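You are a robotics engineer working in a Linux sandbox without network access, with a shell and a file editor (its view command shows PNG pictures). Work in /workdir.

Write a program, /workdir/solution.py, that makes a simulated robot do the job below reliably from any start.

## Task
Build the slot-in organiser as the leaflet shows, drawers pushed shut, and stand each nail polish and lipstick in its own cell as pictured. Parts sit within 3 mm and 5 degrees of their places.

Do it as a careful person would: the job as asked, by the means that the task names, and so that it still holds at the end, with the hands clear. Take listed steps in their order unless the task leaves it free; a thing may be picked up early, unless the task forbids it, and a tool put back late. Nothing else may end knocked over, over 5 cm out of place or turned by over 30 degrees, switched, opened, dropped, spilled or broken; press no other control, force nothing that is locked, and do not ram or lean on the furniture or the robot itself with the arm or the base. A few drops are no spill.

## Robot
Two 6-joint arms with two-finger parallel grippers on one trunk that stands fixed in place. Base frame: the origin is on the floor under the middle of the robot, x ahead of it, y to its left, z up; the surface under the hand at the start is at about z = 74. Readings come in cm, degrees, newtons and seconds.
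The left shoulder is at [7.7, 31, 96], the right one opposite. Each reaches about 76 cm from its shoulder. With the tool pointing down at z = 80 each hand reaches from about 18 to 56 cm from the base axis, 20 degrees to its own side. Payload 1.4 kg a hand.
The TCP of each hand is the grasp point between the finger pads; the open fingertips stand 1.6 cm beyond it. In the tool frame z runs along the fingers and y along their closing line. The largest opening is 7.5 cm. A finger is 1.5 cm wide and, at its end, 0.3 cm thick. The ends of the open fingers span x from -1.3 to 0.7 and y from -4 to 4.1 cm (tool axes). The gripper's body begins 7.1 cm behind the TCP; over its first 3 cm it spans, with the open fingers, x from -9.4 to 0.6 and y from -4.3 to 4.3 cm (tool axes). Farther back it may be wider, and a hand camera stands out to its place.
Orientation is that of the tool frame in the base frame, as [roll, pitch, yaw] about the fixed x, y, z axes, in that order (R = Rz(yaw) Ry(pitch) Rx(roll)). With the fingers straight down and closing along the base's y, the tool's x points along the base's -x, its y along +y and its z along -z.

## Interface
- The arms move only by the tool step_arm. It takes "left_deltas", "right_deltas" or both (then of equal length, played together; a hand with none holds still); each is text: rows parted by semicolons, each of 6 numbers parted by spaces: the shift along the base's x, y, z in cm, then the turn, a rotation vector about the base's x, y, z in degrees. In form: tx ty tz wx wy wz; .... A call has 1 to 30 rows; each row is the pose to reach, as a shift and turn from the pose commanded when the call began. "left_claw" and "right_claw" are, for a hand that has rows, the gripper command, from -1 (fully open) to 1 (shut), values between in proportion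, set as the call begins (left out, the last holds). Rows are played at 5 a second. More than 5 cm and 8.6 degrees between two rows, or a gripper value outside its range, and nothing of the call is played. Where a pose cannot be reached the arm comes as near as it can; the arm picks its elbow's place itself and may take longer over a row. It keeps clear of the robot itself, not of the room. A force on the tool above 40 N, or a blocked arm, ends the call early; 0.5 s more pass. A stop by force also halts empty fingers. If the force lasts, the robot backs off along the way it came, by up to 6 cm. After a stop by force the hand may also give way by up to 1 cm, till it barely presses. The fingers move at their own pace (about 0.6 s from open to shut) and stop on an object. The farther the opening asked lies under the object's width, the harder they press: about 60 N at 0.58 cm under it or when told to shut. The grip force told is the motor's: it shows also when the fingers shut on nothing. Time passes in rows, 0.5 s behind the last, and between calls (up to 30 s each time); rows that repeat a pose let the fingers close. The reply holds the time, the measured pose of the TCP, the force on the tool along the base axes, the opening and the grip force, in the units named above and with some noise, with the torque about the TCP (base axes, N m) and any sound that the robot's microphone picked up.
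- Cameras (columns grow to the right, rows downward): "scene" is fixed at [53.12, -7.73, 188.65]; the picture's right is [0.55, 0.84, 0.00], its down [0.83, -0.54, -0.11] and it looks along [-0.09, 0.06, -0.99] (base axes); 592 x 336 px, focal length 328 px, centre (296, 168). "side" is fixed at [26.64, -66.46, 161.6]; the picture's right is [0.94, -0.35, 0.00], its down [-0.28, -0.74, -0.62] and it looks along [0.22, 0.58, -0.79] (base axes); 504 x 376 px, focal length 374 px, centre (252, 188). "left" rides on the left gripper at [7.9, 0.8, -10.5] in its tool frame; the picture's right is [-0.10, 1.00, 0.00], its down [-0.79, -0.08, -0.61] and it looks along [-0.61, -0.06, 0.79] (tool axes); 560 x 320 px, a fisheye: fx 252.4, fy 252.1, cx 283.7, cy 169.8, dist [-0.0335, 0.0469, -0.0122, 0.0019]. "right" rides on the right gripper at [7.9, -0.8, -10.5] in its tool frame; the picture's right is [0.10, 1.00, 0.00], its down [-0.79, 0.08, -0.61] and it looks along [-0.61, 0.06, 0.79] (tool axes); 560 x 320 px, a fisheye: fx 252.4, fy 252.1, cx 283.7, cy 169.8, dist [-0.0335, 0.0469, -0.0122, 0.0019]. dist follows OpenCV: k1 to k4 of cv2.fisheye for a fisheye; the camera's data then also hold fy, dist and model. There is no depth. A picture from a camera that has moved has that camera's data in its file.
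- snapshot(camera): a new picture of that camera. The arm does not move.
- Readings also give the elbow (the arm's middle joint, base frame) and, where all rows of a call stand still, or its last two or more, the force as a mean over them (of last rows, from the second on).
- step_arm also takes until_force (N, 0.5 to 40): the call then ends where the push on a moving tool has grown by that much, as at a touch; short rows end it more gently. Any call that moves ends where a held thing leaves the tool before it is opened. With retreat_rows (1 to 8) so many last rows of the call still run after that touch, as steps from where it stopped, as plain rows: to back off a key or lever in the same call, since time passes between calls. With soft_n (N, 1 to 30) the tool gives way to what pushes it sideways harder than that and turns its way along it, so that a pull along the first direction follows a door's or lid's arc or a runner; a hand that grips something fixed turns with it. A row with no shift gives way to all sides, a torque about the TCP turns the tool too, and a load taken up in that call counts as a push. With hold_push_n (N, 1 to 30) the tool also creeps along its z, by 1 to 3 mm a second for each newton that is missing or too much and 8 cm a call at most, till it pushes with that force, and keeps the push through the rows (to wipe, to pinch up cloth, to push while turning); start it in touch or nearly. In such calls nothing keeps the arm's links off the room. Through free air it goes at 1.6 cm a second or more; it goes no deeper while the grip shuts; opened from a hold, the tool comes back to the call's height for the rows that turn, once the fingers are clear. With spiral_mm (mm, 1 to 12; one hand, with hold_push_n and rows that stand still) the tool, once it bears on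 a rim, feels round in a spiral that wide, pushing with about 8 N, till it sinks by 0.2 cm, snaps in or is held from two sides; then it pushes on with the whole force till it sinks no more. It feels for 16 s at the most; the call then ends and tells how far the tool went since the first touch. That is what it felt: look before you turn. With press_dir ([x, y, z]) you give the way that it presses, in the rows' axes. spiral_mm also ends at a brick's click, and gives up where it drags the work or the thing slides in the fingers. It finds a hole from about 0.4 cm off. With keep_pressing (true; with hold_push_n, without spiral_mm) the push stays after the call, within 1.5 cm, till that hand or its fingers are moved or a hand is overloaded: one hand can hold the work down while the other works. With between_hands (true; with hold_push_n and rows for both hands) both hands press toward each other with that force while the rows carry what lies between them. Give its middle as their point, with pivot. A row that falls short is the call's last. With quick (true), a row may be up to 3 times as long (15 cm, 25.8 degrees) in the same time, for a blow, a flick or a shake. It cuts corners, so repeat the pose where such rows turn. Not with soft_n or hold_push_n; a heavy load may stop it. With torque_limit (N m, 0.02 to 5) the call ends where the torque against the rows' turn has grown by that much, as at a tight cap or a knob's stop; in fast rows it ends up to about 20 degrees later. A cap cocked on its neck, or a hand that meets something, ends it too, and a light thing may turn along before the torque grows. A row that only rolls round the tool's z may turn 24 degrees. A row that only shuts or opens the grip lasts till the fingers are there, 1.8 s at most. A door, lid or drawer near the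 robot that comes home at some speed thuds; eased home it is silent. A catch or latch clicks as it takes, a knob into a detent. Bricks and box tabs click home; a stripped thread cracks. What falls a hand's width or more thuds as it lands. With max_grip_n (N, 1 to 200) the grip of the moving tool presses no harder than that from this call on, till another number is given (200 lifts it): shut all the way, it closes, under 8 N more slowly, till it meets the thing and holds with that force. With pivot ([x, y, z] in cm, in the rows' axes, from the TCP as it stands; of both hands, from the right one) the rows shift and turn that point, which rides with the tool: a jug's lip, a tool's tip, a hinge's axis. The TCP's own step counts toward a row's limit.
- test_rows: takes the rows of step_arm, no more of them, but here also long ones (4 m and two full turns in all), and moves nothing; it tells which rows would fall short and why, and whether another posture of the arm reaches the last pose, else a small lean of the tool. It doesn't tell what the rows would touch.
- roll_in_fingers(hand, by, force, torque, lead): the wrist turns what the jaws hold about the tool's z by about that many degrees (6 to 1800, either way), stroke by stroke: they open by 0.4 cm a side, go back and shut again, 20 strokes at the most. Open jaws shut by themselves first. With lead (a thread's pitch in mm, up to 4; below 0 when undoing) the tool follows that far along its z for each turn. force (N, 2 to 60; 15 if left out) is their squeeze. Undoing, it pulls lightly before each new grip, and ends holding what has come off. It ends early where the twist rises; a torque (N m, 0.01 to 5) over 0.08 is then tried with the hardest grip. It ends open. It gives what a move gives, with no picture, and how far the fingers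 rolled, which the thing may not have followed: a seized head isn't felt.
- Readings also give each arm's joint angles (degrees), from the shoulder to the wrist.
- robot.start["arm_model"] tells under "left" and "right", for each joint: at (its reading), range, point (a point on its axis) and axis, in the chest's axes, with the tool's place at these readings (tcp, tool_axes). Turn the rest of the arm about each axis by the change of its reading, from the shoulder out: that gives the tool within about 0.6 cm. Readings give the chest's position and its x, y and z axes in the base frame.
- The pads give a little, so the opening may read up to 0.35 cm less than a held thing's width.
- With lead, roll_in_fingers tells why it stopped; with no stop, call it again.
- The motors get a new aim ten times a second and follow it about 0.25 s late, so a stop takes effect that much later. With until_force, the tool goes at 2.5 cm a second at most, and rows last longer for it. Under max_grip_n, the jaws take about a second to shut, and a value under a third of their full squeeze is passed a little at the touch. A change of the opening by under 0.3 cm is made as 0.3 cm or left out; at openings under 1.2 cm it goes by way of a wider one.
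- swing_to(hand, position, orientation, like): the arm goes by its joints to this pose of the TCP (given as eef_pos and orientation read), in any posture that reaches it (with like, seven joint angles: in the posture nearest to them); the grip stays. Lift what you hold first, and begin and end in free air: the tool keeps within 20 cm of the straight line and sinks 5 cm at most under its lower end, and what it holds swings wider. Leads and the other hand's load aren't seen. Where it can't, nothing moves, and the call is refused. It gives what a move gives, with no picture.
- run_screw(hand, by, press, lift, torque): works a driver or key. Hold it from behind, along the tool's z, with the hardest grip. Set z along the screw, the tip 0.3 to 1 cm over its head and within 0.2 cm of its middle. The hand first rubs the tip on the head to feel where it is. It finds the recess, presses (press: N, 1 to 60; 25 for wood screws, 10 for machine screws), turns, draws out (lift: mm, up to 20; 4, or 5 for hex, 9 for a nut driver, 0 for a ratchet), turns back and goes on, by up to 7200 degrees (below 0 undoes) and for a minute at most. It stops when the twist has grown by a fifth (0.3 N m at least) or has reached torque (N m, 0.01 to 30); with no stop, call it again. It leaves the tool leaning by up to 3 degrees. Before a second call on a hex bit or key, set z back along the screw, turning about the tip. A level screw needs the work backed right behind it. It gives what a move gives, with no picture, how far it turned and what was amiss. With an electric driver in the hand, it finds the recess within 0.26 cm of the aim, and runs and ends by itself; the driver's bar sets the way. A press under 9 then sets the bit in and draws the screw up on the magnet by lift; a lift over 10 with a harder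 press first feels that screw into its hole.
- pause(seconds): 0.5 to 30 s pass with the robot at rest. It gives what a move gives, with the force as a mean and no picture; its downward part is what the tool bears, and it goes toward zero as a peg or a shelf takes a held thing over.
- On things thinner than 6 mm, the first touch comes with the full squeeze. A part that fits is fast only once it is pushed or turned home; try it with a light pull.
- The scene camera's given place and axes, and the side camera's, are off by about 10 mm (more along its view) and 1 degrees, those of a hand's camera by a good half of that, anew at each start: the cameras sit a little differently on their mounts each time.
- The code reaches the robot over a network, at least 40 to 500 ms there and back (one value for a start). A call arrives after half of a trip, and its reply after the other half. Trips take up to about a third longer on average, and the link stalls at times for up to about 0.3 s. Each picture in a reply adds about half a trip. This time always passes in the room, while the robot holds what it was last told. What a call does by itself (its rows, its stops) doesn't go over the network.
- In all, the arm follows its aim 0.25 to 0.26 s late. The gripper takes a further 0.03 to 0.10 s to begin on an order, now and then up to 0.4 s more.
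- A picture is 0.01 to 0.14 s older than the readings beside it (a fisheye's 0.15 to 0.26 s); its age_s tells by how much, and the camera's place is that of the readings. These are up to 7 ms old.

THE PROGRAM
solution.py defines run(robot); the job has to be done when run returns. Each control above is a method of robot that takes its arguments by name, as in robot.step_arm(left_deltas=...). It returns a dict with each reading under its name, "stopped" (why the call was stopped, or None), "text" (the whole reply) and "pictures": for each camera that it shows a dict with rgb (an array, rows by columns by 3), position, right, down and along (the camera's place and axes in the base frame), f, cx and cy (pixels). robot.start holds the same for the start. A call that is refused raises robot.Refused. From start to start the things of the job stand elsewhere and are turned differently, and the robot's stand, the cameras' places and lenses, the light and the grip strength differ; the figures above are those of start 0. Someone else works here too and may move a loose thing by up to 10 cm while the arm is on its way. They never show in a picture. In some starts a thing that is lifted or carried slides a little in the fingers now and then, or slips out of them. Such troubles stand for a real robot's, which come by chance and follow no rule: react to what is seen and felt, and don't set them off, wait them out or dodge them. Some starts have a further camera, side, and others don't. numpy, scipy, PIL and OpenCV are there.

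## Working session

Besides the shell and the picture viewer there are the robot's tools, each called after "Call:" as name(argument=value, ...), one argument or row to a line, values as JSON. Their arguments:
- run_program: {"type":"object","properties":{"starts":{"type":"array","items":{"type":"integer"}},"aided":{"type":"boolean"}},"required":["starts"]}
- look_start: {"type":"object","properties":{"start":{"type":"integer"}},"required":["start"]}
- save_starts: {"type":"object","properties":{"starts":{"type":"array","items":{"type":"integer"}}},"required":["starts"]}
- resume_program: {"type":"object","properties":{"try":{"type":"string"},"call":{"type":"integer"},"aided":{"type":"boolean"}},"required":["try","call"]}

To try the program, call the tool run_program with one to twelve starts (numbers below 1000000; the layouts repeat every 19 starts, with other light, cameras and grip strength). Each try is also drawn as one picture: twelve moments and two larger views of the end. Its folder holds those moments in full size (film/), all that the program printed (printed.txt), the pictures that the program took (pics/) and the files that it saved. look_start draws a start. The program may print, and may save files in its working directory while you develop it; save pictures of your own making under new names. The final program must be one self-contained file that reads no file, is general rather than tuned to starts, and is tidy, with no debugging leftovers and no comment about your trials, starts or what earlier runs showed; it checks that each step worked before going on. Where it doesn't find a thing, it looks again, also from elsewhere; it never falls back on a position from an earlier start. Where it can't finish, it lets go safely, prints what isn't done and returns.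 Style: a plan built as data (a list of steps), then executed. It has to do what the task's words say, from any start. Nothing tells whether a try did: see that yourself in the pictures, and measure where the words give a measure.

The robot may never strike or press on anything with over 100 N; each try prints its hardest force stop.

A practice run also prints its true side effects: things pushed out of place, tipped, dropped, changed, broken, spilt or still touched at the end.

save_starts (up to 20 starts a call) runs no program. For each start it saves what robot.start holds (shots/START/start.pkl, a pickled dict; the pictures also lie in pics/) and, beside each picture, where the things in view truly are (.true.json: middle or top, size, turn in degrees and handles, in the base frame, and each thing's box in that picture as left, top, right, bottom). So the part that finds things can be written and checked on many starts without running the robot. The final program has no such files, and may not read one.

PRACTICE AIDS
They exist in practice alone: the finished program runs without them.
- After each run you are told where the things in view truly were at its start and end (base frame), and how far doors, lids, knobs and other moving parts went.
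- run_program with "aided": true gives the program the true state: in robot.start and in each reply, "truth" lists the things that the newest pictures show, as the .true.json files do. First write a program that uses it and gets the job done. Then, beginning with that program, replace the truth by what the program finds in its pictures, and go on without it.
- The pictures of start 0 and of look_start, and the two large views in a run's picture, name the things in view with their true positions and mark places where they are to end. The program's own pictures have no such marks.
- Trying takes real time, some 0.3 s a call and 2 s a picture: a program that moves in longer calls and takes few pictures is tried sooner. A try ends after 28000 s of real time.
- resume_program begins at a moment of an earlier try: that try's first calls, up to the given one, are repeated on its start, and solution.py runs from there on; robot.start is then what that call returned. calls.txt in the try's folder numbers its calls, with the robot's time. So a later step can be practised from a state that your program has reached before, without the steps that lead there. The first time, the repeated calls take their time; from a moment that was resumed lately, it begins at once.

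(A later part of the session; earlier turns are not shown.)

```bash
cd /workdir; head -c 6000 runs/003_start0/printed.txt; ls runs/003_start0 runs/003_start0/pics; head -20 runs/003_start0/calls.txt
```

```text
['Refused', 'start']
right t 1.2 cmd [ 35. -10. 100.] err [ 0.02 -0.08  0.06] [ 0.3 -0.  -0. ] F [-3.4, -1.6, -2.0] w 7.49 None []
time_s: 1.2
left_eef_pos: [27.07, 45.58, 95.95]
left_orientation: [179.2, 0.0, 180.0]
left_wrist_force: [0.0, -0.1, -0.1]
left_moment: [0.0, -0.03, 0.02]
left_grip_width: 7.49
left_gripper_force: 0.1
left_joint angles: [-31.1, 5.5, 0.0, 103.4, 70.6, 90.7, -31.1]
left_elbow: [9.9, 32.31, 122.28]
right_eef_pos: [35.02, -10.08, 100.06]
right_orientation: [179.7, 0.0, 180.0]
right_wrist_force: [-3.4, -1.6, -2.0]
right_moment: [0.02, -0.08, -0.03]
right_grip_width: 7.49
right_gripper_force: 0.1
right_joint angles: [30.7, 27.1, 0.0, 66.2, 86.5, 89.7, 30.6]
right_elbow: [18.11, -22.79, 119.5]
right joints allow a turn about the tool's z of: [90.0, -150.0]
chest position: [-0.01, 0.0, 96.0]
chest axes: [[1.0, 0.0, 0.0], [0.0, 1.0, 0.0], [0.0, 0.0, 1.0]]
dict_keys(['stopped', 'text', 'time_s', 'left_eef_pos', 'left_orientation', 'left_wrist_force', 'left_moment', 'left_grip_width', 'left_gripper_force', 'left_joint angles', 'left_elbow', 'right_eef_pos', 'right_orientation', 'right_wrist_force', 'right_moment', 'right_grip_width', 'right_gripper_force', 'right_joint angles', 'right_elbow', "right joints allow a turn about the tool's z of", 'chest position', 'chest axes', 'truth', 'pictures'])
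taken
dict_keys(['stopped', 'text', 'taken', 'truth', 'pictures'])
[{'name': 'organiser base', 'centre': [51.7, -5.2, 75.0], 'size': [21.4, 11.6, 2.0], 'yaw': 14.0, 'tilt': 0, 'foot_top_z': [74.0, 76.0]}, {'name': 'back panel', 'centre': [63.7, 26.5, 77.5], 'size': [20.2, 0.6, 6.0], 'yaw': -90.0, 'tilt': 0, 'foot_top_z': [74.5, 80.5]}, {'name': 'side panel', 'centre': [59.3, 32.8, 77.5], 'size': [9.8, 0.6, 6.0], 'yaw': -90.0, 'tilt': 0, 'foot_top_z': [74.5, 80.5]}, {'name': 'side panel', 'centre': [59.3, 20.2, 77.5], 'size': [9.8, 0.6, 6.0], 'yaw': -90.0, 'tilt': 0, 'foot_top_z': [74.5, 80.5]}, {'name': 'small drawer', 'centre': [47.7, -30.5, 76.7], 'size': [8.2, 9.8, 4.4], 'yaw': -90.0, 'tilt': 0, 'foot_top_z': [74.5, 78.9]}, {'name': 'small drawer', 'centre': [47.7, -42.5, 76.7], 'size': [8.2, 9.8, 4.4], 'yaw': -90.0, 'tilt': 0, 'foot_top_z': [74.5, 78.9]}, {'name': 'top deck', 'centre': [60.5, -36.5, 76.2], 'size': [21.4, 11.6, 3.4], 'yaw': -90.0, 'tilt': 0, 'foot_top_z': [74.5, 77.9]}, {'name': 'long divider', 'centre': [54.9, 26.5, 76.0], 'size': [17.7, 0.4, 3.0], 'yaw': -90.0, 'tilt': 0, 'foot_top_z': [74.5, 77.5]}, {'name': 'short divider', 'centre': [50.7, 32.5, 76.0], 'size': [8.3, 0.4, 3.0], 'yaw': -90.0, 'tilt': 0, 'foot_top_z': [74.5, 77.5]}, {'name': 'short divider', 'centre': [50.7, 20.5, 76.0], 'size': [8.3, 0.4, 3.0], 'yaw': -90.0, 'tilt': 0, 'foot_top_z': [74.5, 77.5]}, {'name': 'short divider', 'centre': [46.5, 26.5, 76.0], 'size': [8.3, 0.4, 3.0], 'yaw': -90.0, 'tilt': 0, 'foot_top_z': [74.5, 77.5]}, {'name': 'teal nail polish', 'centre': [33.6, -36.9, 78.0], 'size': [3.1, 3.0, 8.0], 'yaw': 130.0, 'tilt': 0, 'foot_top_z': [74.0, 82.0]}, {'name': 'yellow nail polish', 'centre': [41.2, -21.6, 78.0], 'size': [3.1, 3.0, 8.0], 'yaw': -24.0, 'tilt': 0, 'foot_top_z':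 [74.0, 82.0]}, {'name': 'blue nail polish', 'centre': [33.9, -42.9, 78.0], 'size': [3.1, 3.0, 8.0], 'yaw': -93.0, 'tilt': 0, 'foot_top_z': [74.0, 82.0]}, {'name': 'green nail polish', 'centre': [39.7, -37.6, 78.5], 'size': [3.1, 3.0, 8.0], 'yaw': -81.0, 'tilt': 0, 'foot_top_z': [74.5, 82.5]}, {'name': 'red lipstick', 'centre': [55.0, 12.0, 77.7], 'size': [2.2, 2.2, 7.4], 'yaw': 39.0, 'tilt': 0, 'foot_top_z': [74.0, 81.4]}]
right t 2.5 cmd [62.  0. 98.] err [-21.59  -7.98   1.54] [ 0.83 19.5  -0.09] F [-4.0, -2.4, -2.6] w 7.49 None []
right t 3.4 cmd [66.  6. 98.] err [-25.26 -13.52   1.4 ] [ 0.99 19.1   0.17] F [-4.0, -2.3, -3.4] w 7.49 None []
right t 5.4 cmd [66. -8. 96.] err [-25.4  -13.89   1.1 ] [-0.04 20.   -0.32] F [1.3, 0.9, 1.1] w 7.49 None []
right t 7.1 cmd [66. -8. 88.] err [-25.44 -13.83   1.52] [ 0.11 19.   -0.07] F [0.7, 0.2, 1.2] w 7.49 None []
right t 8.9 cmd [66.  2. 88.] err [-25.53 -13.63   1.45] [ 0.74 19.5   0.41] F [-0.7, -0.4, -0.5] w 7.49 None []
right t 10.6 cmd [66. 10. 88.] err [-25.58 -13.75   1.56] [ 0.74 19.4   0.41] F [0.4, 0.4, 0.3] w 7.49 None []
right t 13.0 cmd [52. -5. 95.] err [-25.24 -13.71   1.22] [ 0.03 19.4  -0.2 ] F [1.0, 0.8, -0.1] w 7.49 None []
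right t 14.7 cmd [54. -5. 85.] err [-25.42 -13.84   1.19] [-0.07 19.   -0.05] F [-1.2, -0.1, 1.0] w 7.49 None []
right t 18.6 cmd [52. -5. 80.] err [-25.55 -13.7    1.23] [-19.7    1.01  -0.27] F [0.9, -0.1, 0.0] w 7.49 None []
right t 20.0 cmd [52. -5. 84.] err [-25.6  -13.83   1.14] [-19.7    0.97  -0.07] F [-0.1, 0.4, -0.3] w 7.49 None []
right t 23.7 cmd [52. -5. 80.] err [-25.54 -13.8    1.3 ] [ 0.06 19.7   0.18] F [0.1, 1.0, 0.0] w 7.49 None []
right t 25.4 cmd [52. -5. 95.] err [-25.46 -13.87   0.95] [-0.  19.7  0. ] F [0.3, 0.1, -1.8] w 7.49 None []
right t 27.1 cmd [ 60. -36.  95.] err [-29.7    3.36   1.  ] [ 0.63 19.1  -0.3 ] F [0.3, 0.3, -0.1] w 7.49 None []
right t 28.9 cmd [ 61.  -36.5  85. ] err [-29.62   3.09   1.15] [ 0.71 18.8  -0.21] F [-0.4, 1.4, 0.7] w 7.49 None []
right t 30.5 cmd [ 62.  -36.5  85. ] err [-29.86   3.04   0.93] [ 0.47 17.5  -0.44] F [-0.5, 0.0, -0.3] w 7.49 None []
right t 33.8 cmd [ 60.5 -36.5  85. ] err [-29.95   3.11   0.71] [-16.85   6.91  -0.31] F [2.0, 0.5, 0.0] w 7.49 None []
right t 37.0 cmd [ 48. -31.  86.] err [-29.7    2.88   0.79] [-0.34 18.1   1.5 ] F [0.4, 0.2, 0.8] w 7.49 None []
right t 37.9 cmd [ 48. -36.  87.] err [-29.7    7.88  -0.21] [-11.31  15.53 -67.89] F [0.9, -0.1, -0.2] w 7.49 None []
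right t 38.8 cmd [ 40. -40.  98.] err [-21.7   11.88 -11.21] [-0.34 18.1   1.5 ] F [0.2, -0.6, -0.5] w 7.49 None []
left t 41.2 cmd [50. 26. 98.] err [-4.72  4.03 -0.4 ] [ 0.1 -0.7  0. ] F [-3.0, -0.9, -1.9] w 7.49 None []
left t 42.9 cmd [64.  26.5 86. ] err [-7.21  3.82  2.5 ] [ 0.3  -0.5   0.15] F [-2.1, 0.7, -0.1] w 7.49 None []
left t 44.0 cmd [60.  26.5 86. ] err [-5.  runs/003_start0:
calls.txt
film
film.png
pics
printed.txt
solution.py

runs/003_start0/pics:
000_left.json
000_left.png
000_right.json
000_right.png
000_scene.json
000_scene.png
000_side.json
000_side.png
002_right.json
002_right.png
004_right.json
004_right.png
006_right.json
006_right.png
009_right.json
009_right.png
011_right.json
011_right.png
013_right.json
013_right.png
016_right.json
016_right.png
019_right.json
019_right.png
022_right.json
022_right.png
024_right.json
024_right.png
027_right.json
027_right.png
032_right.json
032_right.png
034_right.json
034_right.png
036_right.json
036_right.png
039_right.json
039_right.png
041_right.json
041_right.png
046_left.json
046_left.png
048_left.json
048_left.png
050_left.json
050_left.png
053_left.json
053_left.png
055_left.json
055_left.png
057_left.json
057_left.png
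060_left.json
060_left.png
1 1.2 s step_arm
2 1.2 s snapshot
3 2.5 s step_arm
4 2.6 s snapshot
5 3.4 s step_arm
6 3.4 s snapshot
7 5.4 s step_arm
8 5.5 s snapshot
9 7.1 s step_arm
10 7.1 s snapshot
11 8.9 s step_arm
12 9.0 s snapshot
13 10.6 s step_arm
14 10.6 s snapshot
15 13.0 s step_arm
16 14.7 s step_arm
17 14.8 s snapshot
18 18.6 s step_arm
19 18.6 s snapshot
20 20.0 s step_arm
```

View /workdir/runs/003_start0/film.png

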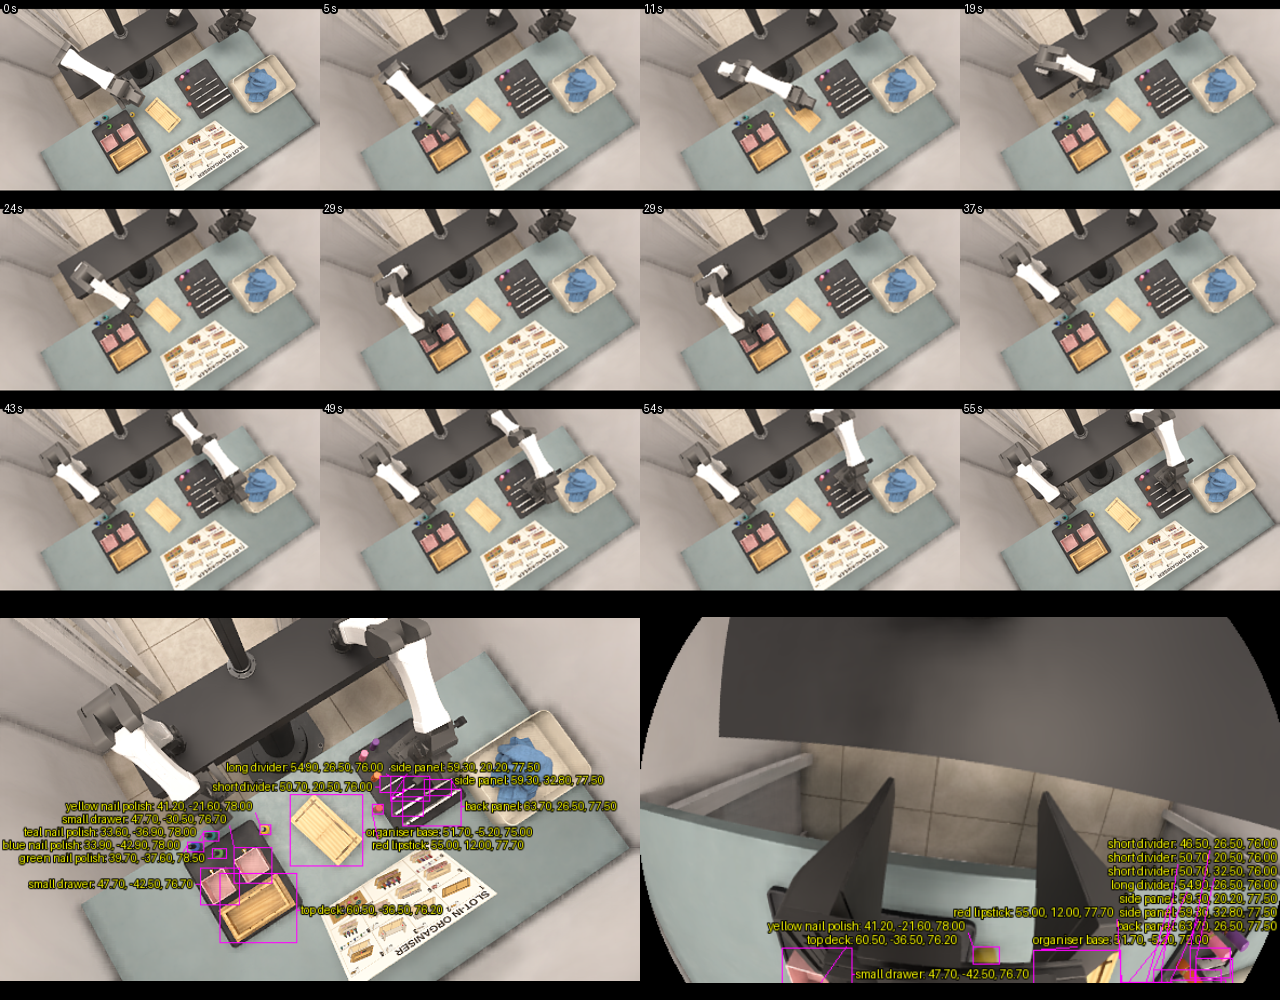

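```bash
cd /workdir; cat > tools/k0.py <<'E'
import pickle,numpy as np
from scipy.spatial.transform import Rotation as Ro
np.set_printoptions(precision=3,suppress=True,linewidth=150)
for s in (0,5,13):
  d=pickle.load(open(f'shots/{s}/start.pkl','rb'))
  for h in ('left','right'):
    m=d['arm_model'][h]
    P=np.array(m['point']);A=np.array(m['axis']);at=np.array(m['at'])
    # bring to q = [0,0,0,90,90,90,0]
    q=np.array([0,0,0,90,90,90,0.])
    R=np.eye(3);t=np.zeros(3);out=[]
    for i in range(7):
        out.append(np.r_[R@P[i]+t,R@A[i]])
        if i==2: continue
        r=Ro.from_rotvec(A[i]/np.linalg.norm(A[i])*(q[i]-at[i]),degrees=True).as_matrix()
        t=R@(P[i]-r@P[i])+t; R=R@r
    if s==0: print(np.array(out))
    print(s,h,R@m['tcp']+t,(R@np.array(m['tool_axes']).T).ravel())
d=pickle.load(open(f'shots/0/start.pkl','rb'))
def ray(c,u,v):
    p=d['pictures'][c]; r=p['along']+p['right']*(u/3-p['cx'])/p['f']+p['down']*(v/3-p['cy'])/p['f']
    return p['position'],r/np.linalg.norm(r)
for a,b in [((1193,620),(852,353)),((888,818),(1035,632)),((1378,765),(1005,121))]:
    o1,r1=ray('scene',*a);o2,r2=ray('side',*b)
    t=np.linalg.lstsq(np.c_[r1,-r2],o2-o1,rcond=None)[0]
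    print(o1+t[0]*r1,o2+t[1]*r2)
E
python3 tools/k0.py
```

```text
[[ 6.    30.    -4.09   0.     0.    -1.   ]
 [ 7.996 29.998  0.    -0.     1.     0.   ]
 [ 7.996 29.998  0.     0.     0.     0.   ]
 [ 8.004 29.997 26.404 -0.     1.     0.   ]
 [32.501 30.001 32.397 -0.     1.     0.   ]
 [36.451 30.002 24.997  1.    -0.     0.   ]
 [32.501 30.003 21.467 -0.     0.     1.   ]]
0 left [28.103 30.003  8.368] [-1.  0.  0.  0.  1. -0. -0. -0. -1.]
[[  6.    -30.     -4.09    0.      0.      1.   ]
 [  7.995 -29.997   0.     -0.      1.      0.   ]
 [  7.995 -29.997   0.      0.      0.      0.   ]
 [  7.996 -29.998  26.402  -0.      1.      0.   ]
 [ 32.504 -29.998  32.402  -0.      1.     -0.   ]
 [ 36.451 -29.997  24.998  -1.     -0.      0.   ]
 [ 32.502 -30.002  21.472  -0.     -0.     -1.   ]]
0 right [ 28.097 -30.002   8.373] [-1. -0. -0.  0.  1. -0.  0. -0. -1.]
5 left [28.105 30.001  8.376] [-1. -0.  0. -0.  1.  0. -0.  0. -1.]
5 right [ 28.102 -30.      8.366] [-1.  0.  0.  0.  1. -0. -0. -0. -1.]
13 left [28.096 30.002  8.374] [-1. -0. -0. -0.  1. -0.  0. -0. -1.]
13 right [ 28.11  -30.004   8.369] [-1. -0. -0. -0.  1. -0.  0.  0. -1.]
[73.059 20.651 76.056] [71.312 21.429 75.943]
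[ 72.376 -20.339  76.092] [ 71.718 -19.982  75.94 ]
[ 87.35   20.311 101.989] [ 85.754  21.14  101.627]
```

```bash
cd /workdir; cat > tools/explib.py <<'E'
import numpy as np, cv2, time, pickle
from scipy.spatial.transform import Rotation as Ro
np.set_printoptions(precision=2,suppress=True,linewidth=170)
def Rz(a): return Ro.from_euler('z',a,degrees=True).as_matrix()
def Ry(a): return Ro.from_euler('y',a,degrees=True).as_matrix()
def Rx(a): return Ro.from_euler('x',a,degrees=True).as_matrix()
DOWN=np.diag([-1.,1,-1])
LIM=np.array([[-148,173],[-88,118],[2,175],[-88,88],[2,178],[-118,118]],float)
def ik(h,p,R):
    s=1 if h=='right' else -1
    W=np.asarray(p,float)-16.63*R[:,2]-4.4*R[:,0]-np.array([6,-30*s,96])
    phi=np.degrees(np.arctan2(W[1],W[0]))
    th,be,ga=Ro.from_matrix(Rz(-phi)@R@DOWN).as_euler('YXZ',degrees=True)
    r=np.hypot(W[0],W[1])-2+7.4*np.sin(np.radians(th)); z=W[2]+7.4*np.cos(np.radians(th))
    a,b=26.4,np.hypot(24.5,6); D=np.hypot(r,z)
    if D>=a+b: return None
    q2=np.degrees(np.arctan2(r,z)-np.arccos((a*a+D*D-b*b)/(2*a*D)))
    bend=np.degrees(np.arccos((D*D-a*a-b*b)/(2*a*b)))
    q4=bend+np.degrees(np.arctan2(6,24.5))
    return np.array([s*phi,q2,q4,th-q2-q4+180,90-s*be,-s*ga])
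def margin(h,p,R):
    q=ik(h,p,R)
    if q is None: return -99
    return min((q-LIM[:,0]).min(),(LIM[:,1]-q).min(),q[2]-30)
class Arm:
    def __init__(s,robot,h):
        s.r=robot; s.h=h
        s.last=robot.start
        s.p,s.R=s.read(robot.start)
    def read(s,r):
        return np.array(r[s.h+'_eef_pos'],float),Ro.from_euler('xyz',r[s.h+'_orientation'],degrees=True).as_matrix()
    def go(s,p,R=None,step=3.,ang=7.,hold=0,**kw):
        p=np.array(p,float); R=s.R if R is None else R
        if margin(s.h,p,R)<0:
            print('UNREACH',p,ik(s.h,p,R)); return None
        d=p-s.p; w=Ro.from_matrix(R@s.R.T).as_rotvec(degrees=True)
        n=max(1,int(np.ceil(max(np.linalg.norm(d)/step,np.linalg.norm(w)/ang))))
        if n+hold>30:
            s.go(s.p+d/2,Ro.from_rotvec(w/2,degrees=True).as_matrix()@s.R,step,ang)
            return s.go(p,R,step,ang,hold,**kw)
        rows=[np.r_[d,w]*min(1,(i+1)/n) for i in range(n+hold)]
        if 'claw' in kw: kw[s.h+'_claw']=kw.pop('claw')
        r=s.r.step_arm(**{s.h+'_deltas':';'.join(' '.join('%.4f'%x for x in q) for q in rows)},**kw)
        s.p,s.R=p,R; s.last=r
        q,Q=s.read(r)
        print(s.h,'t',r['time_s'],'cmd',p.round(2),'err',(q-p).round(2),Ro.from_matrix(Q@R.T).as_rotvec(degrees=True).round(2),'F',r[s.h+'_wrist_force'],'w',r[s.h+'_grip_width'],r['stopped'])
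        extra=[l for l in r['text'].split('\n') if not l.startswith(('time_s','left_','right_','chest','left joints','right joints'))]
        if extra: print('   ',extra)
        if np.linalg.norm(q-p)>2: s.p,s.R=q,Q
        return r
def lean(h,p,yaw,a):
    s=1 if h=='right' else -1
    phi=np.degrees(np.arctan2(p[1]+30*s,p[0]-6))
    return Rz(phi)@Ry(-a)@Rz(-phi)@Rz(yaw)@DOWN
E
python3 - <<'E'
import sys; sys.path.insert(0,'tools')
from explib import *
import pickle
d=pickle.load(open('shots/0/start.pkl','rb'))
for h in ('left','right'):
    print(ik(h,d[h+'_eef_pos'],Ro.from_euler('xyz',d[h+'_orientation'],degrees=True).as_matrix()),d[h+'_joint angles'])
# min tilt vs radial distance & height, for yaw 0, 90
for yaw in (0,90):
  for z in (76,80,85,90,95,100):
    print(yaw,z,[ (r,next((a for a in range(0,90) if margin('left',[6+r,30,z],Ry(-a)@Rz(yaw)@DOWN)>2),None)) for r in (30,35,40,44,48,52,56,60,64,68)])
E
```

```text
[-31.07   5.57 103.41  70.6   90.69 -31.07] [-31.1, 5.5, 0.0, 103.4, 70.6, 90.7, -31.1]
[28.04 10.68 90.04 79.23 89.69 28.14] [28.0, 10.7, 0.0, 90.0, 79.3, 89.7, 28.1]
0 76 [(30, 0), (35, 0), (40, 0), (44, 0), (48, 0), (52, 9), (56, 18), (60, 28), (64, 38), (68, 49)]
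0 80 [(30, 0), (35, 0), (40, 0), (44, 0), (48, 1), (52, 10), (56, 20), (60, 29), (64, 39), (68, 49)]
0 85 [(30, 0), (35, 0), (40, 0), (44, 0), (48, 3), (52, 13), (56, 22), (60, 31), (64, 40), (68, 51)]
0 90 [(30, 0), (35, 0), (40, 0), (44, 0), (48, 7), (52, 17), (56, 26), (60, 34), (64, 43), (68, 53)]
0 95 [(30, 0), (35, 0), (40, 0), (44, 5), (48, 13), (52, 22), (56, 30), (60, 39), (64, 47), (68, 57)]
0 100 [(30, 0), (35, 1), (40, 7), (44, 12), (48, 19), (52, 28), (56, 36), (60, 44), (64, 52), (68, 62)]
90 76 [(30, 0), (35, 0), (40, 0), (44, 0), (48, 0), (52, 0), (56, 9), (60, 18), (64, 28), (68, 40)]
90 80 [(30, 0), (35, 0), (40, 0), (44, 0), (48, 0), (52, 0), (56, 10), (60, 19), (64, 29), (68, 40)]
90 85 [(30, 0), (35, 0), (40, 0), (44, 0), (48, 0), (52, 3), (56, 12), (60, 21), (64, 31), (68, 41)]
90 90 [(30, 0), (35, 0), (40, 0), (44, 0), (48, 0), (52, 6), (56, 15), (60, 25), (64, 34), (68, 44)]
90 95 [(30, 0), (35, 0), (40, 0), (44, 0), (48, 4), (52, 11), (56, 20), (60, 29), (64, 38), (68, 48)]
90 100 [(30, 0), (35, 0), (40, 2), (44, 6), (48, 11), (52, 17), (56, 26), (60, 34), (64, 43), (68, 52)]
```

```bash
cd /workdir; cat tools/explib.py > solution.py; cat >> solution.py <<'E'
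def run(robot):
    L=Arm(robot,'left'); R=Arm(robot,'right')
    def shot(A,name,p,Q):
        if A.go(p,Q,hold=2) is None: return
        r=robot.snapshot(camera=A.h); pic=r['pictures'][A.h]
        cv2.imwrite(name+'.png',pic['rgb'][:,:,::-1]); pickle.dump(pic,open(name+'.pkl','wb'))
    R.go([45,-12,100],Ry(-30)@DOWN)
    shot(R,'leaf0',[62,-10,100],Ry(-55)@DOWN)
    shot(R,'leaf1',[68,-11,93],Ry(-65)@DOWN)
    shot(R,'leaf2',[72,-12,101],Ry(-70)@DOWN)
    shot(R,'leaf3',[70,-4,97],Rz(15)@Ry(-70)@DOWN)
    shot(R,'leaf4',[67,-12,86],Ry(-60)@DOWN)
    shot(R,'leaf5',[67,-1,86],Rz(10)@Ry(-65)@DOWN)
    R.go([52,-5,95],lean('right',[52,-5,95],0,30))
    shot(R,'base0',[52,-5,85],lean('right',[52,-5,85],14,15))
    shot(R,'base1',[52,-5,80],lean('right',[52,-5,85],100,5))
    shot(R,'base2',[46,-3,79],lean('right',[46,-3,85],100,0))
    shot(R,'base3',[45,-6,79],lean('right',[46,-3,85],14,0))
    R.go([52,-5,95],lean('right',[52,-5,95],0,30))
    R.go([58,-36,95],Ry(-30)@DOWN)
    shot(R,'deck0',[61,-36.5,84],Ry(-25)@DOWN)
    shot(R,'deck1',[60.5,-36.5,84],Ry(-15)@Rz(80)@DOWN)
    shot(R,'deck2',[60.5,-31.5,82],Ry(-15)@Rz(80)@DOWN)
    shot(R,'draw0',[48,-31,86],DOWN)
    shot(R,'draw1',[48,-36,87],Rz(80)@DOWN)
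    R.go([40,-40,98],DOWN)
    L.go([45,26,98],Ry(-20)@DOWN)
    shot(L,'leaf6',[70,12,101],Ry(-68)@DOWN)
    shot(L,'leaf7',[67,11,92],Ry(-65)@DOWN)
    shot(L,'leaf8',[70,3,101],Rz(-15)@Ry(-70)@DOWN)
    L.go([55,26,98],Ry(-35)@DOWN)
    shot(L,'rack0',[63,26.5,87],Ry(-30)@DOWN)
    shot(L,'rack1',[57,26.5,85],Ry(-15)@DOWN)
    shot(L,'rack2',[52,26.5,84],Ry(-2)@DOWN)
    shot(L,'rack3',[60,26.5,86],Ry(-12)@Rz(-85)@DOWN)
    shot(L,'rack4',[60,33,85],Ry(-12)@Rz(-85)@DOWN)
    shot(L,'rack5',[60,20,85],Ry(-12)@Rz(-85)@DOWN)
    shot(L,'rack6',[52,26.5,85],Rz(-85)@DOWN)
    shot(L,'rack7',[63,34,85],Ry(-30)@DOWN)
E
```

```text
(no output)
```

Call:
run_program(
  starts=[0],
)

```text
start 0: the program ran to its end; ended at 77 s after 59 calls; force stops 0; side effects: none; picture: runs/004_start0/film.png
truly, at the start (base frame, cm): organiser base middle [51.7, -5.2, 75.0], turned 14.0 degrees; back panel middle [63.7, 26.5, 77.5], turned -90.0 degrees; side panel middle [59.3, 32.8, 77.5], turned -90.0 degrees; side panel middle [59.3, 20.2, 77.5], turned -90.0 degrees; small drawer middle [47.7, -30.5, 76.7], turned -90.0 degrees; small drawer middle [47.7, -42.5, 76.7], turned -90.0 degrees; top deck middle [60.5, -36.5, 76.2], turned -90.0 degrees; long divider middle [54.9, 26.5, 76.0], turned -90.0 degrees; short divider middle [50.7, 32.5, 76.0], turned -90.0 degrees; short divider middle [50.7, 20.5, 76.0], turned -90.0 degrees; short divider middle [46.5, 26.5, 76.0], turned -90.0 degrees; teal nail polish middle [33.6, -36.9, 78.0], turned 130.0 degrees; yellow nail polish middle [41.2, -21.6, 78.0], turned -24.0 degrees; blue nail polish middle [33.9, -42.9, 78.0], turned -93.0 degrees; green nail polish middle [39.7, -37.6, 78.5], turned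 -81.0 degrees; red lipstick middle [55.0, 12.0, 77.7], turned 39.0 degrees
truly, at the end (base frame, cm): organiser base middle [57.4, -3.0, 75.0], turned 13.0 degrees; back panel middle [63.7, 26.5, 77.5], turned -90.0 degrees; side panel middle [59.3, 32.8, 77.5], turned -90.0 degrees; side panel middle [59.3, 20.2, 77.5], turned -90.0 degrees; small drawer middle [47.7, -30.5, 76.7], turned -90.0 degrees; small drawer middle [47.7, -42.5, 76.7], turned -90.0 degrees; top deck middle [60.5, -36.5, 76.2], turned -90.0 degrees; long divider middle [54.9, 26.5, 76.0], turned -90.0 degrees; short divider middle [50.7, 32.5, 76.0], turned -90.0 degrees; short divider middle [50.7, 20.5, 76.0], turned -90.0 degrees; short divider middle [46.5, 26.5, 76.0], turned -90.0 degrees; teal nail polish middle [33.6, -36.9, 78.0], turned 130.0 degrees; yellow nail polish middle [41.2, -21.6, 78.0], turned -24.0 degrees; blue nail polish middle [33.9, -42.9, 78.0], turned -93.0 degrees; green nail polish middle [39.7, -37.6, 78.5], turned -81.0 degrees; red lipstick middle [55.0, 12.0, 77.7], turned 39.0 degrees
78 -0.14] F [1.5, 0.3, -0.4] w 7.49 None
right t 22.2 cmd [46. -3. 79.] err [-0.06 -0.18 -0.37] [-0.28  0.46  0.1 ] F [1.2, 0.7, -0.5] w 7.49 None
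right t 25.8 cmd [45. -6. 79.] err [-0.15 -0.01 -0.23] [-0.41  0.41  0.3 ] F [2.4, 1.6, 0.2] w 7.49 None
right t 27.7 cmd [52. -5. 95.] err [-0.22  0.13 -0.59] [-0.69  0.8   0.14] F [-2.4, -1.6, -1.1] w 7.49 None
right t 30.5 cmd [ 58. -36.  95.] err [0.07 0.03 0.15] [ 0.09 -0.2  -0.15] F [-1.6, 0.3, -0.9] w 7.49 None
right t 32.2 cmd [ 61.  -36.5  84. ] err [-0.02 -0.13  0.13] [ 0.18 -0.3  -0.02] F [0.5, 1.4, 0.8] w 7.49 None
right t 35.7 cmd [ 60.5 -36.5  84. ] err [ 0.02 -0.03 -0.35] [ 0.2   0.45 -0.21] F [3.9, 0.0, 0.5] w 7.49 None
right t 37.1 cmd [ 60.5 -31.5  82. ] err [0.03 0.   0.02] [ 0.32 -0.07  0.26] F [2.2, -0.9, -0.1] w 7.49 None
right t 40.6 cmd [ 48. -31.  86.] err [ 0.08 -0.06 -0.3 ] [-0.   0.3  0.3] F [1.7, -0.2, 0.2] w 7.49 None
right t 44.1 cmd [ 48. -36.  87.] err [ 0.02  0.1  -0.23] [-0.01  0.51 -0.  ] F [1.1, 0.3, -0.2] w 7.49 None
right t 47.1 cmd [ 40. -40.  98.] err [ 0.08  0.08 -0.34] [-0.1  0.4  0.6] F [0.1, 0.1, -0.9] w 7.49 None
left t 49.5 cmd [45. 26. 98.] err [-0.05 -0.07  0.03] [-0.09 -0.   -0.03] F [3.0, -0.8, 1.6] w 7.49 None
left t 52.5 cmd [ 70.  12. 101.] err [-0.2   0.23  0.02] [-0.34  0.2   0.07] F [-1.7, 1.4, -0.5] w 7.49 None
left t 54.3 cmd [67. 11. 92.] err [-0.04  0.17 -0.83] [ 0.43  0.7  -0.1 ] F [1.6, -2.0, -0.2] w 7.49 None
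left t 56.4 cmd [ 70.   3. 101.] err [-0.04  0.03  0.49] [-0.48 -0.5   0.36] F [-1.0, 1.4, 0.2] w 7.49 None
left t 59.0 cmd [55. 26. 98.] err [ 0.06 -0.18 -0.29] [-0.08  0.1  -0.16] F [4.4, -0.2, 1.1] w 7.49 None
left t 61.0 cmd [63.  26.5 87. ] err [ 0.12 -0.14  0.3 ] [ 0.  -0.4  0.2] F [-2.1, -0.3, -0.7] w 7.49 None
left t 62.7 cmd [57.  26.5 85. ] err [ 0.03 -0.02  0.38] [ 0.1  -0.5  -0.17] F [-2.0, 0.9, 0.6] w 7.49 None
left t 64.2 cmd [52.  26.5 84. ] err [-0.02  0.08  0.19] [ 0.1 -0.2 -0.1] F [-6.1, -0.3, -1.0] w 7.49 None
left t 67.9 cmd [60.  26.5 86. ] err [-0.29  0.14 -0.39] [0.17 0.77 0.3 ] F [2.0, -0.5, -0.1] w 7.49 None
left t 69.5 cmd [60. 33. 85.] err [-0.41  0.06 -0.36] [0.07 0.76 0.2 ] F [-0.4, 0.4, -0.1] w 7.49 None
left t 71.6 cmd [60. 20. 85.] err [-0.08  0.05  0.21] [-0.36 -0.07 -0.19] F [-2.2, 0.6, 0.0] w 7.49 None
left t 73.5 cmd [52.  26.5 85. ] err [-0.15  0.05 -0.29] [0.35 0.63 0.1 ] F [2.0, -0.2, 0.7] w 7.49 None
left t 77.1 cmd [63. 34. 85.] err [ 0.   -0.25  0.16] [-0.09 -0.1  -0.35] F [-1.0, -0.5, 0.0] w 7.49 None
```

```bash
cd /workdir; ls runs/004_start0; cat > tools/mont.py <<'E'
import sys,cv2,numpy as np
# usage: mont.py out scale cols rot files...
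out,sc,cols,rot=sys.argv[1],float(sys.argv[2]),int(sys.argv[3]),int(sys.argv[4])
ims=[]
for f in sys.argv[5:]:
    im=cv2.imread(f)
    if im is None: continue
    if rot: im=im[::-1,::-1].copy()
    im=cv2.resize(im,None,fx=sc,fy=sc,interpolation=cv2.INTER_CUBIC if sc>1 else cv2.INTER_AREA)
    cv2.putText(im,f.split('/')[-1][:-4],(5,18),0,0.55,(0,255,255),2)
    ims.append(im)
H=max(i.shape[0] for i in ims);W=max(i.shape[1] for i in ims)
ims=[np.pad(i,((0,H-i.shape[0]),(0,W-i.shape[1]),(0,0))) for i in ims]
while len(ims)%cols: ims.append(ims[0]*0)
cv2.imwrite(out,np.vstack([np.hstack(ims[i:i+cols]) for i in range(0,len(ims),cols)]))
E
D=runs/004_start0; python3 tools/mont.py v/a.png 1.7 2 1 $D/leaf{1,2,3,4,5,6}.png
```

```text
base0.pkl
base0.png
base1.pkl
base1.png
base2.pkl
base2.png
base3.pkl
base3.png
calls.txt
deck0.pkl
deck0.png
deck1.pkl
deck1.png
deck2.pkl
deck2.png
draw0.pkl
draw0.png
draw1.pkl
draw1.png
film
film.png
leaf0.pkl
leaf0.png
leaf1.pkl
leaf1.png
leaf2.pkl
leaf2.png
leaf3.pkl
leaf3.png
leaf4.pkl
leaf4.png
leaf5.pkl
leaf5.png
leaf6.pkl
leaf6.png
leaf7.pkl
leaf7.png
leaf8.pkl
leaf8.png
pics
printed.txt
rack0.pkl
rack0.png
rack1.pkl
rack1.png
rack2.pkl
rack2.png
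rack3.pkl
rack3.png
rack4.pkl
rack4.png
rack5.pkl
rack5.png
rack6.pkl
rack6.png
rack7.pkl
rack7.png
solution.py
```

View /workdir/v/a.png

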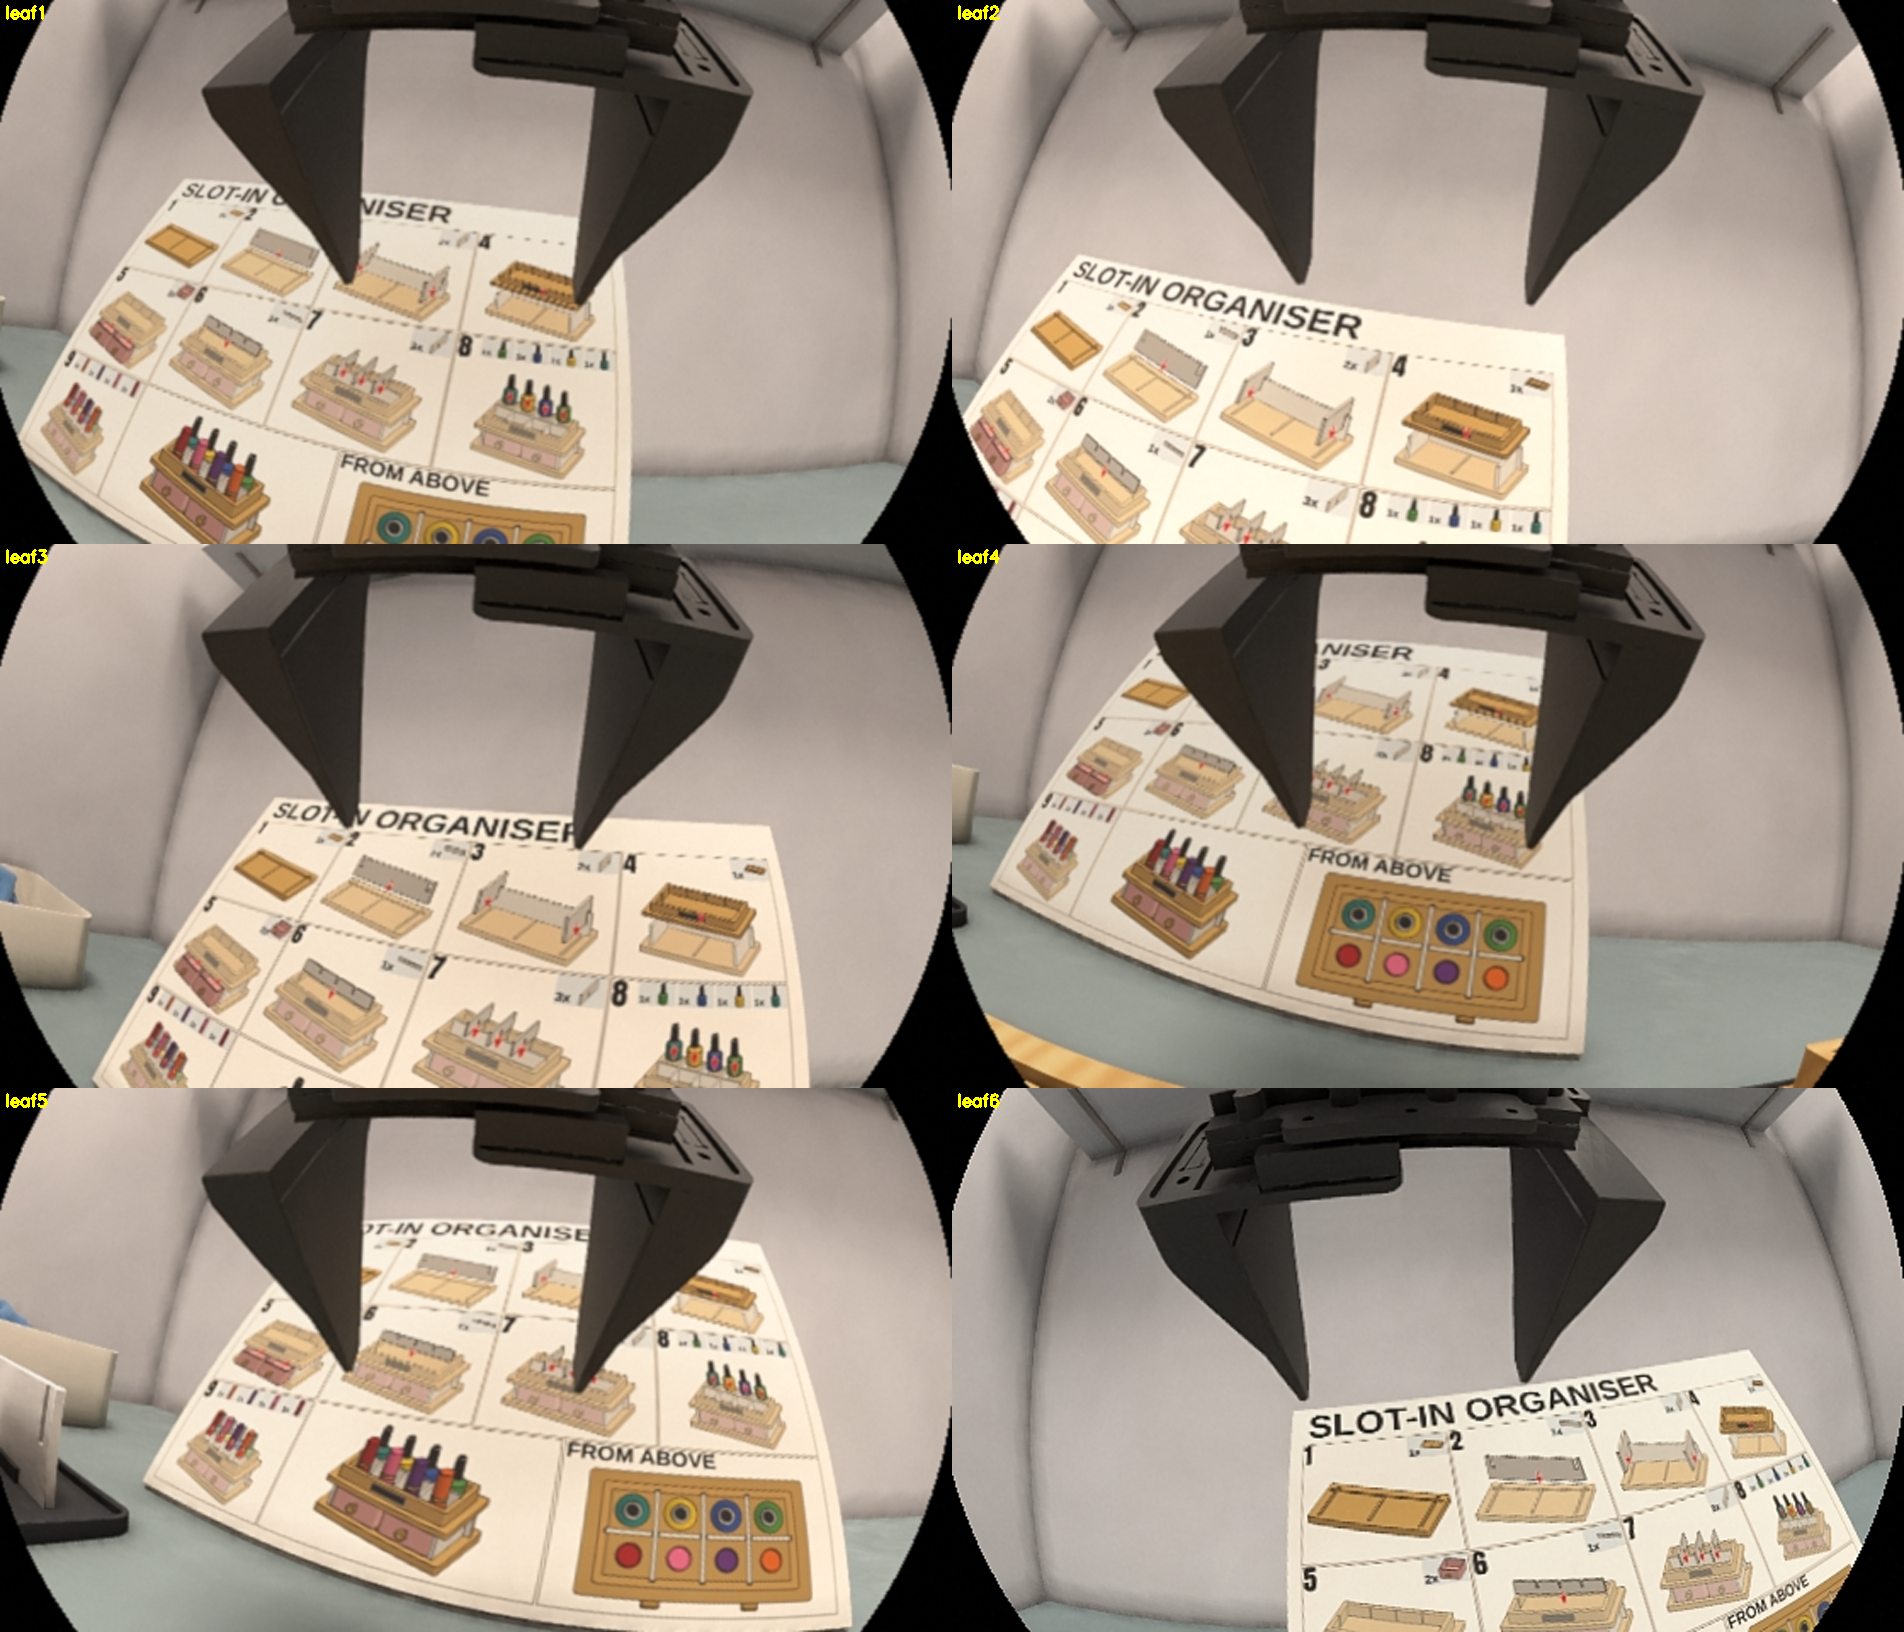

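```bash
cd /workdir; D=runs/004_start0; python3 tools/mont.py v/a.png 1.7 2 1 $D/base{0,1,2,3}.png $D/deck{0,1}.png;  python3 tools/mont.py v/b.png 1.7 2 1 $D/rack{0,1,3,4,6,7}.png
```

```text
(no output)
```

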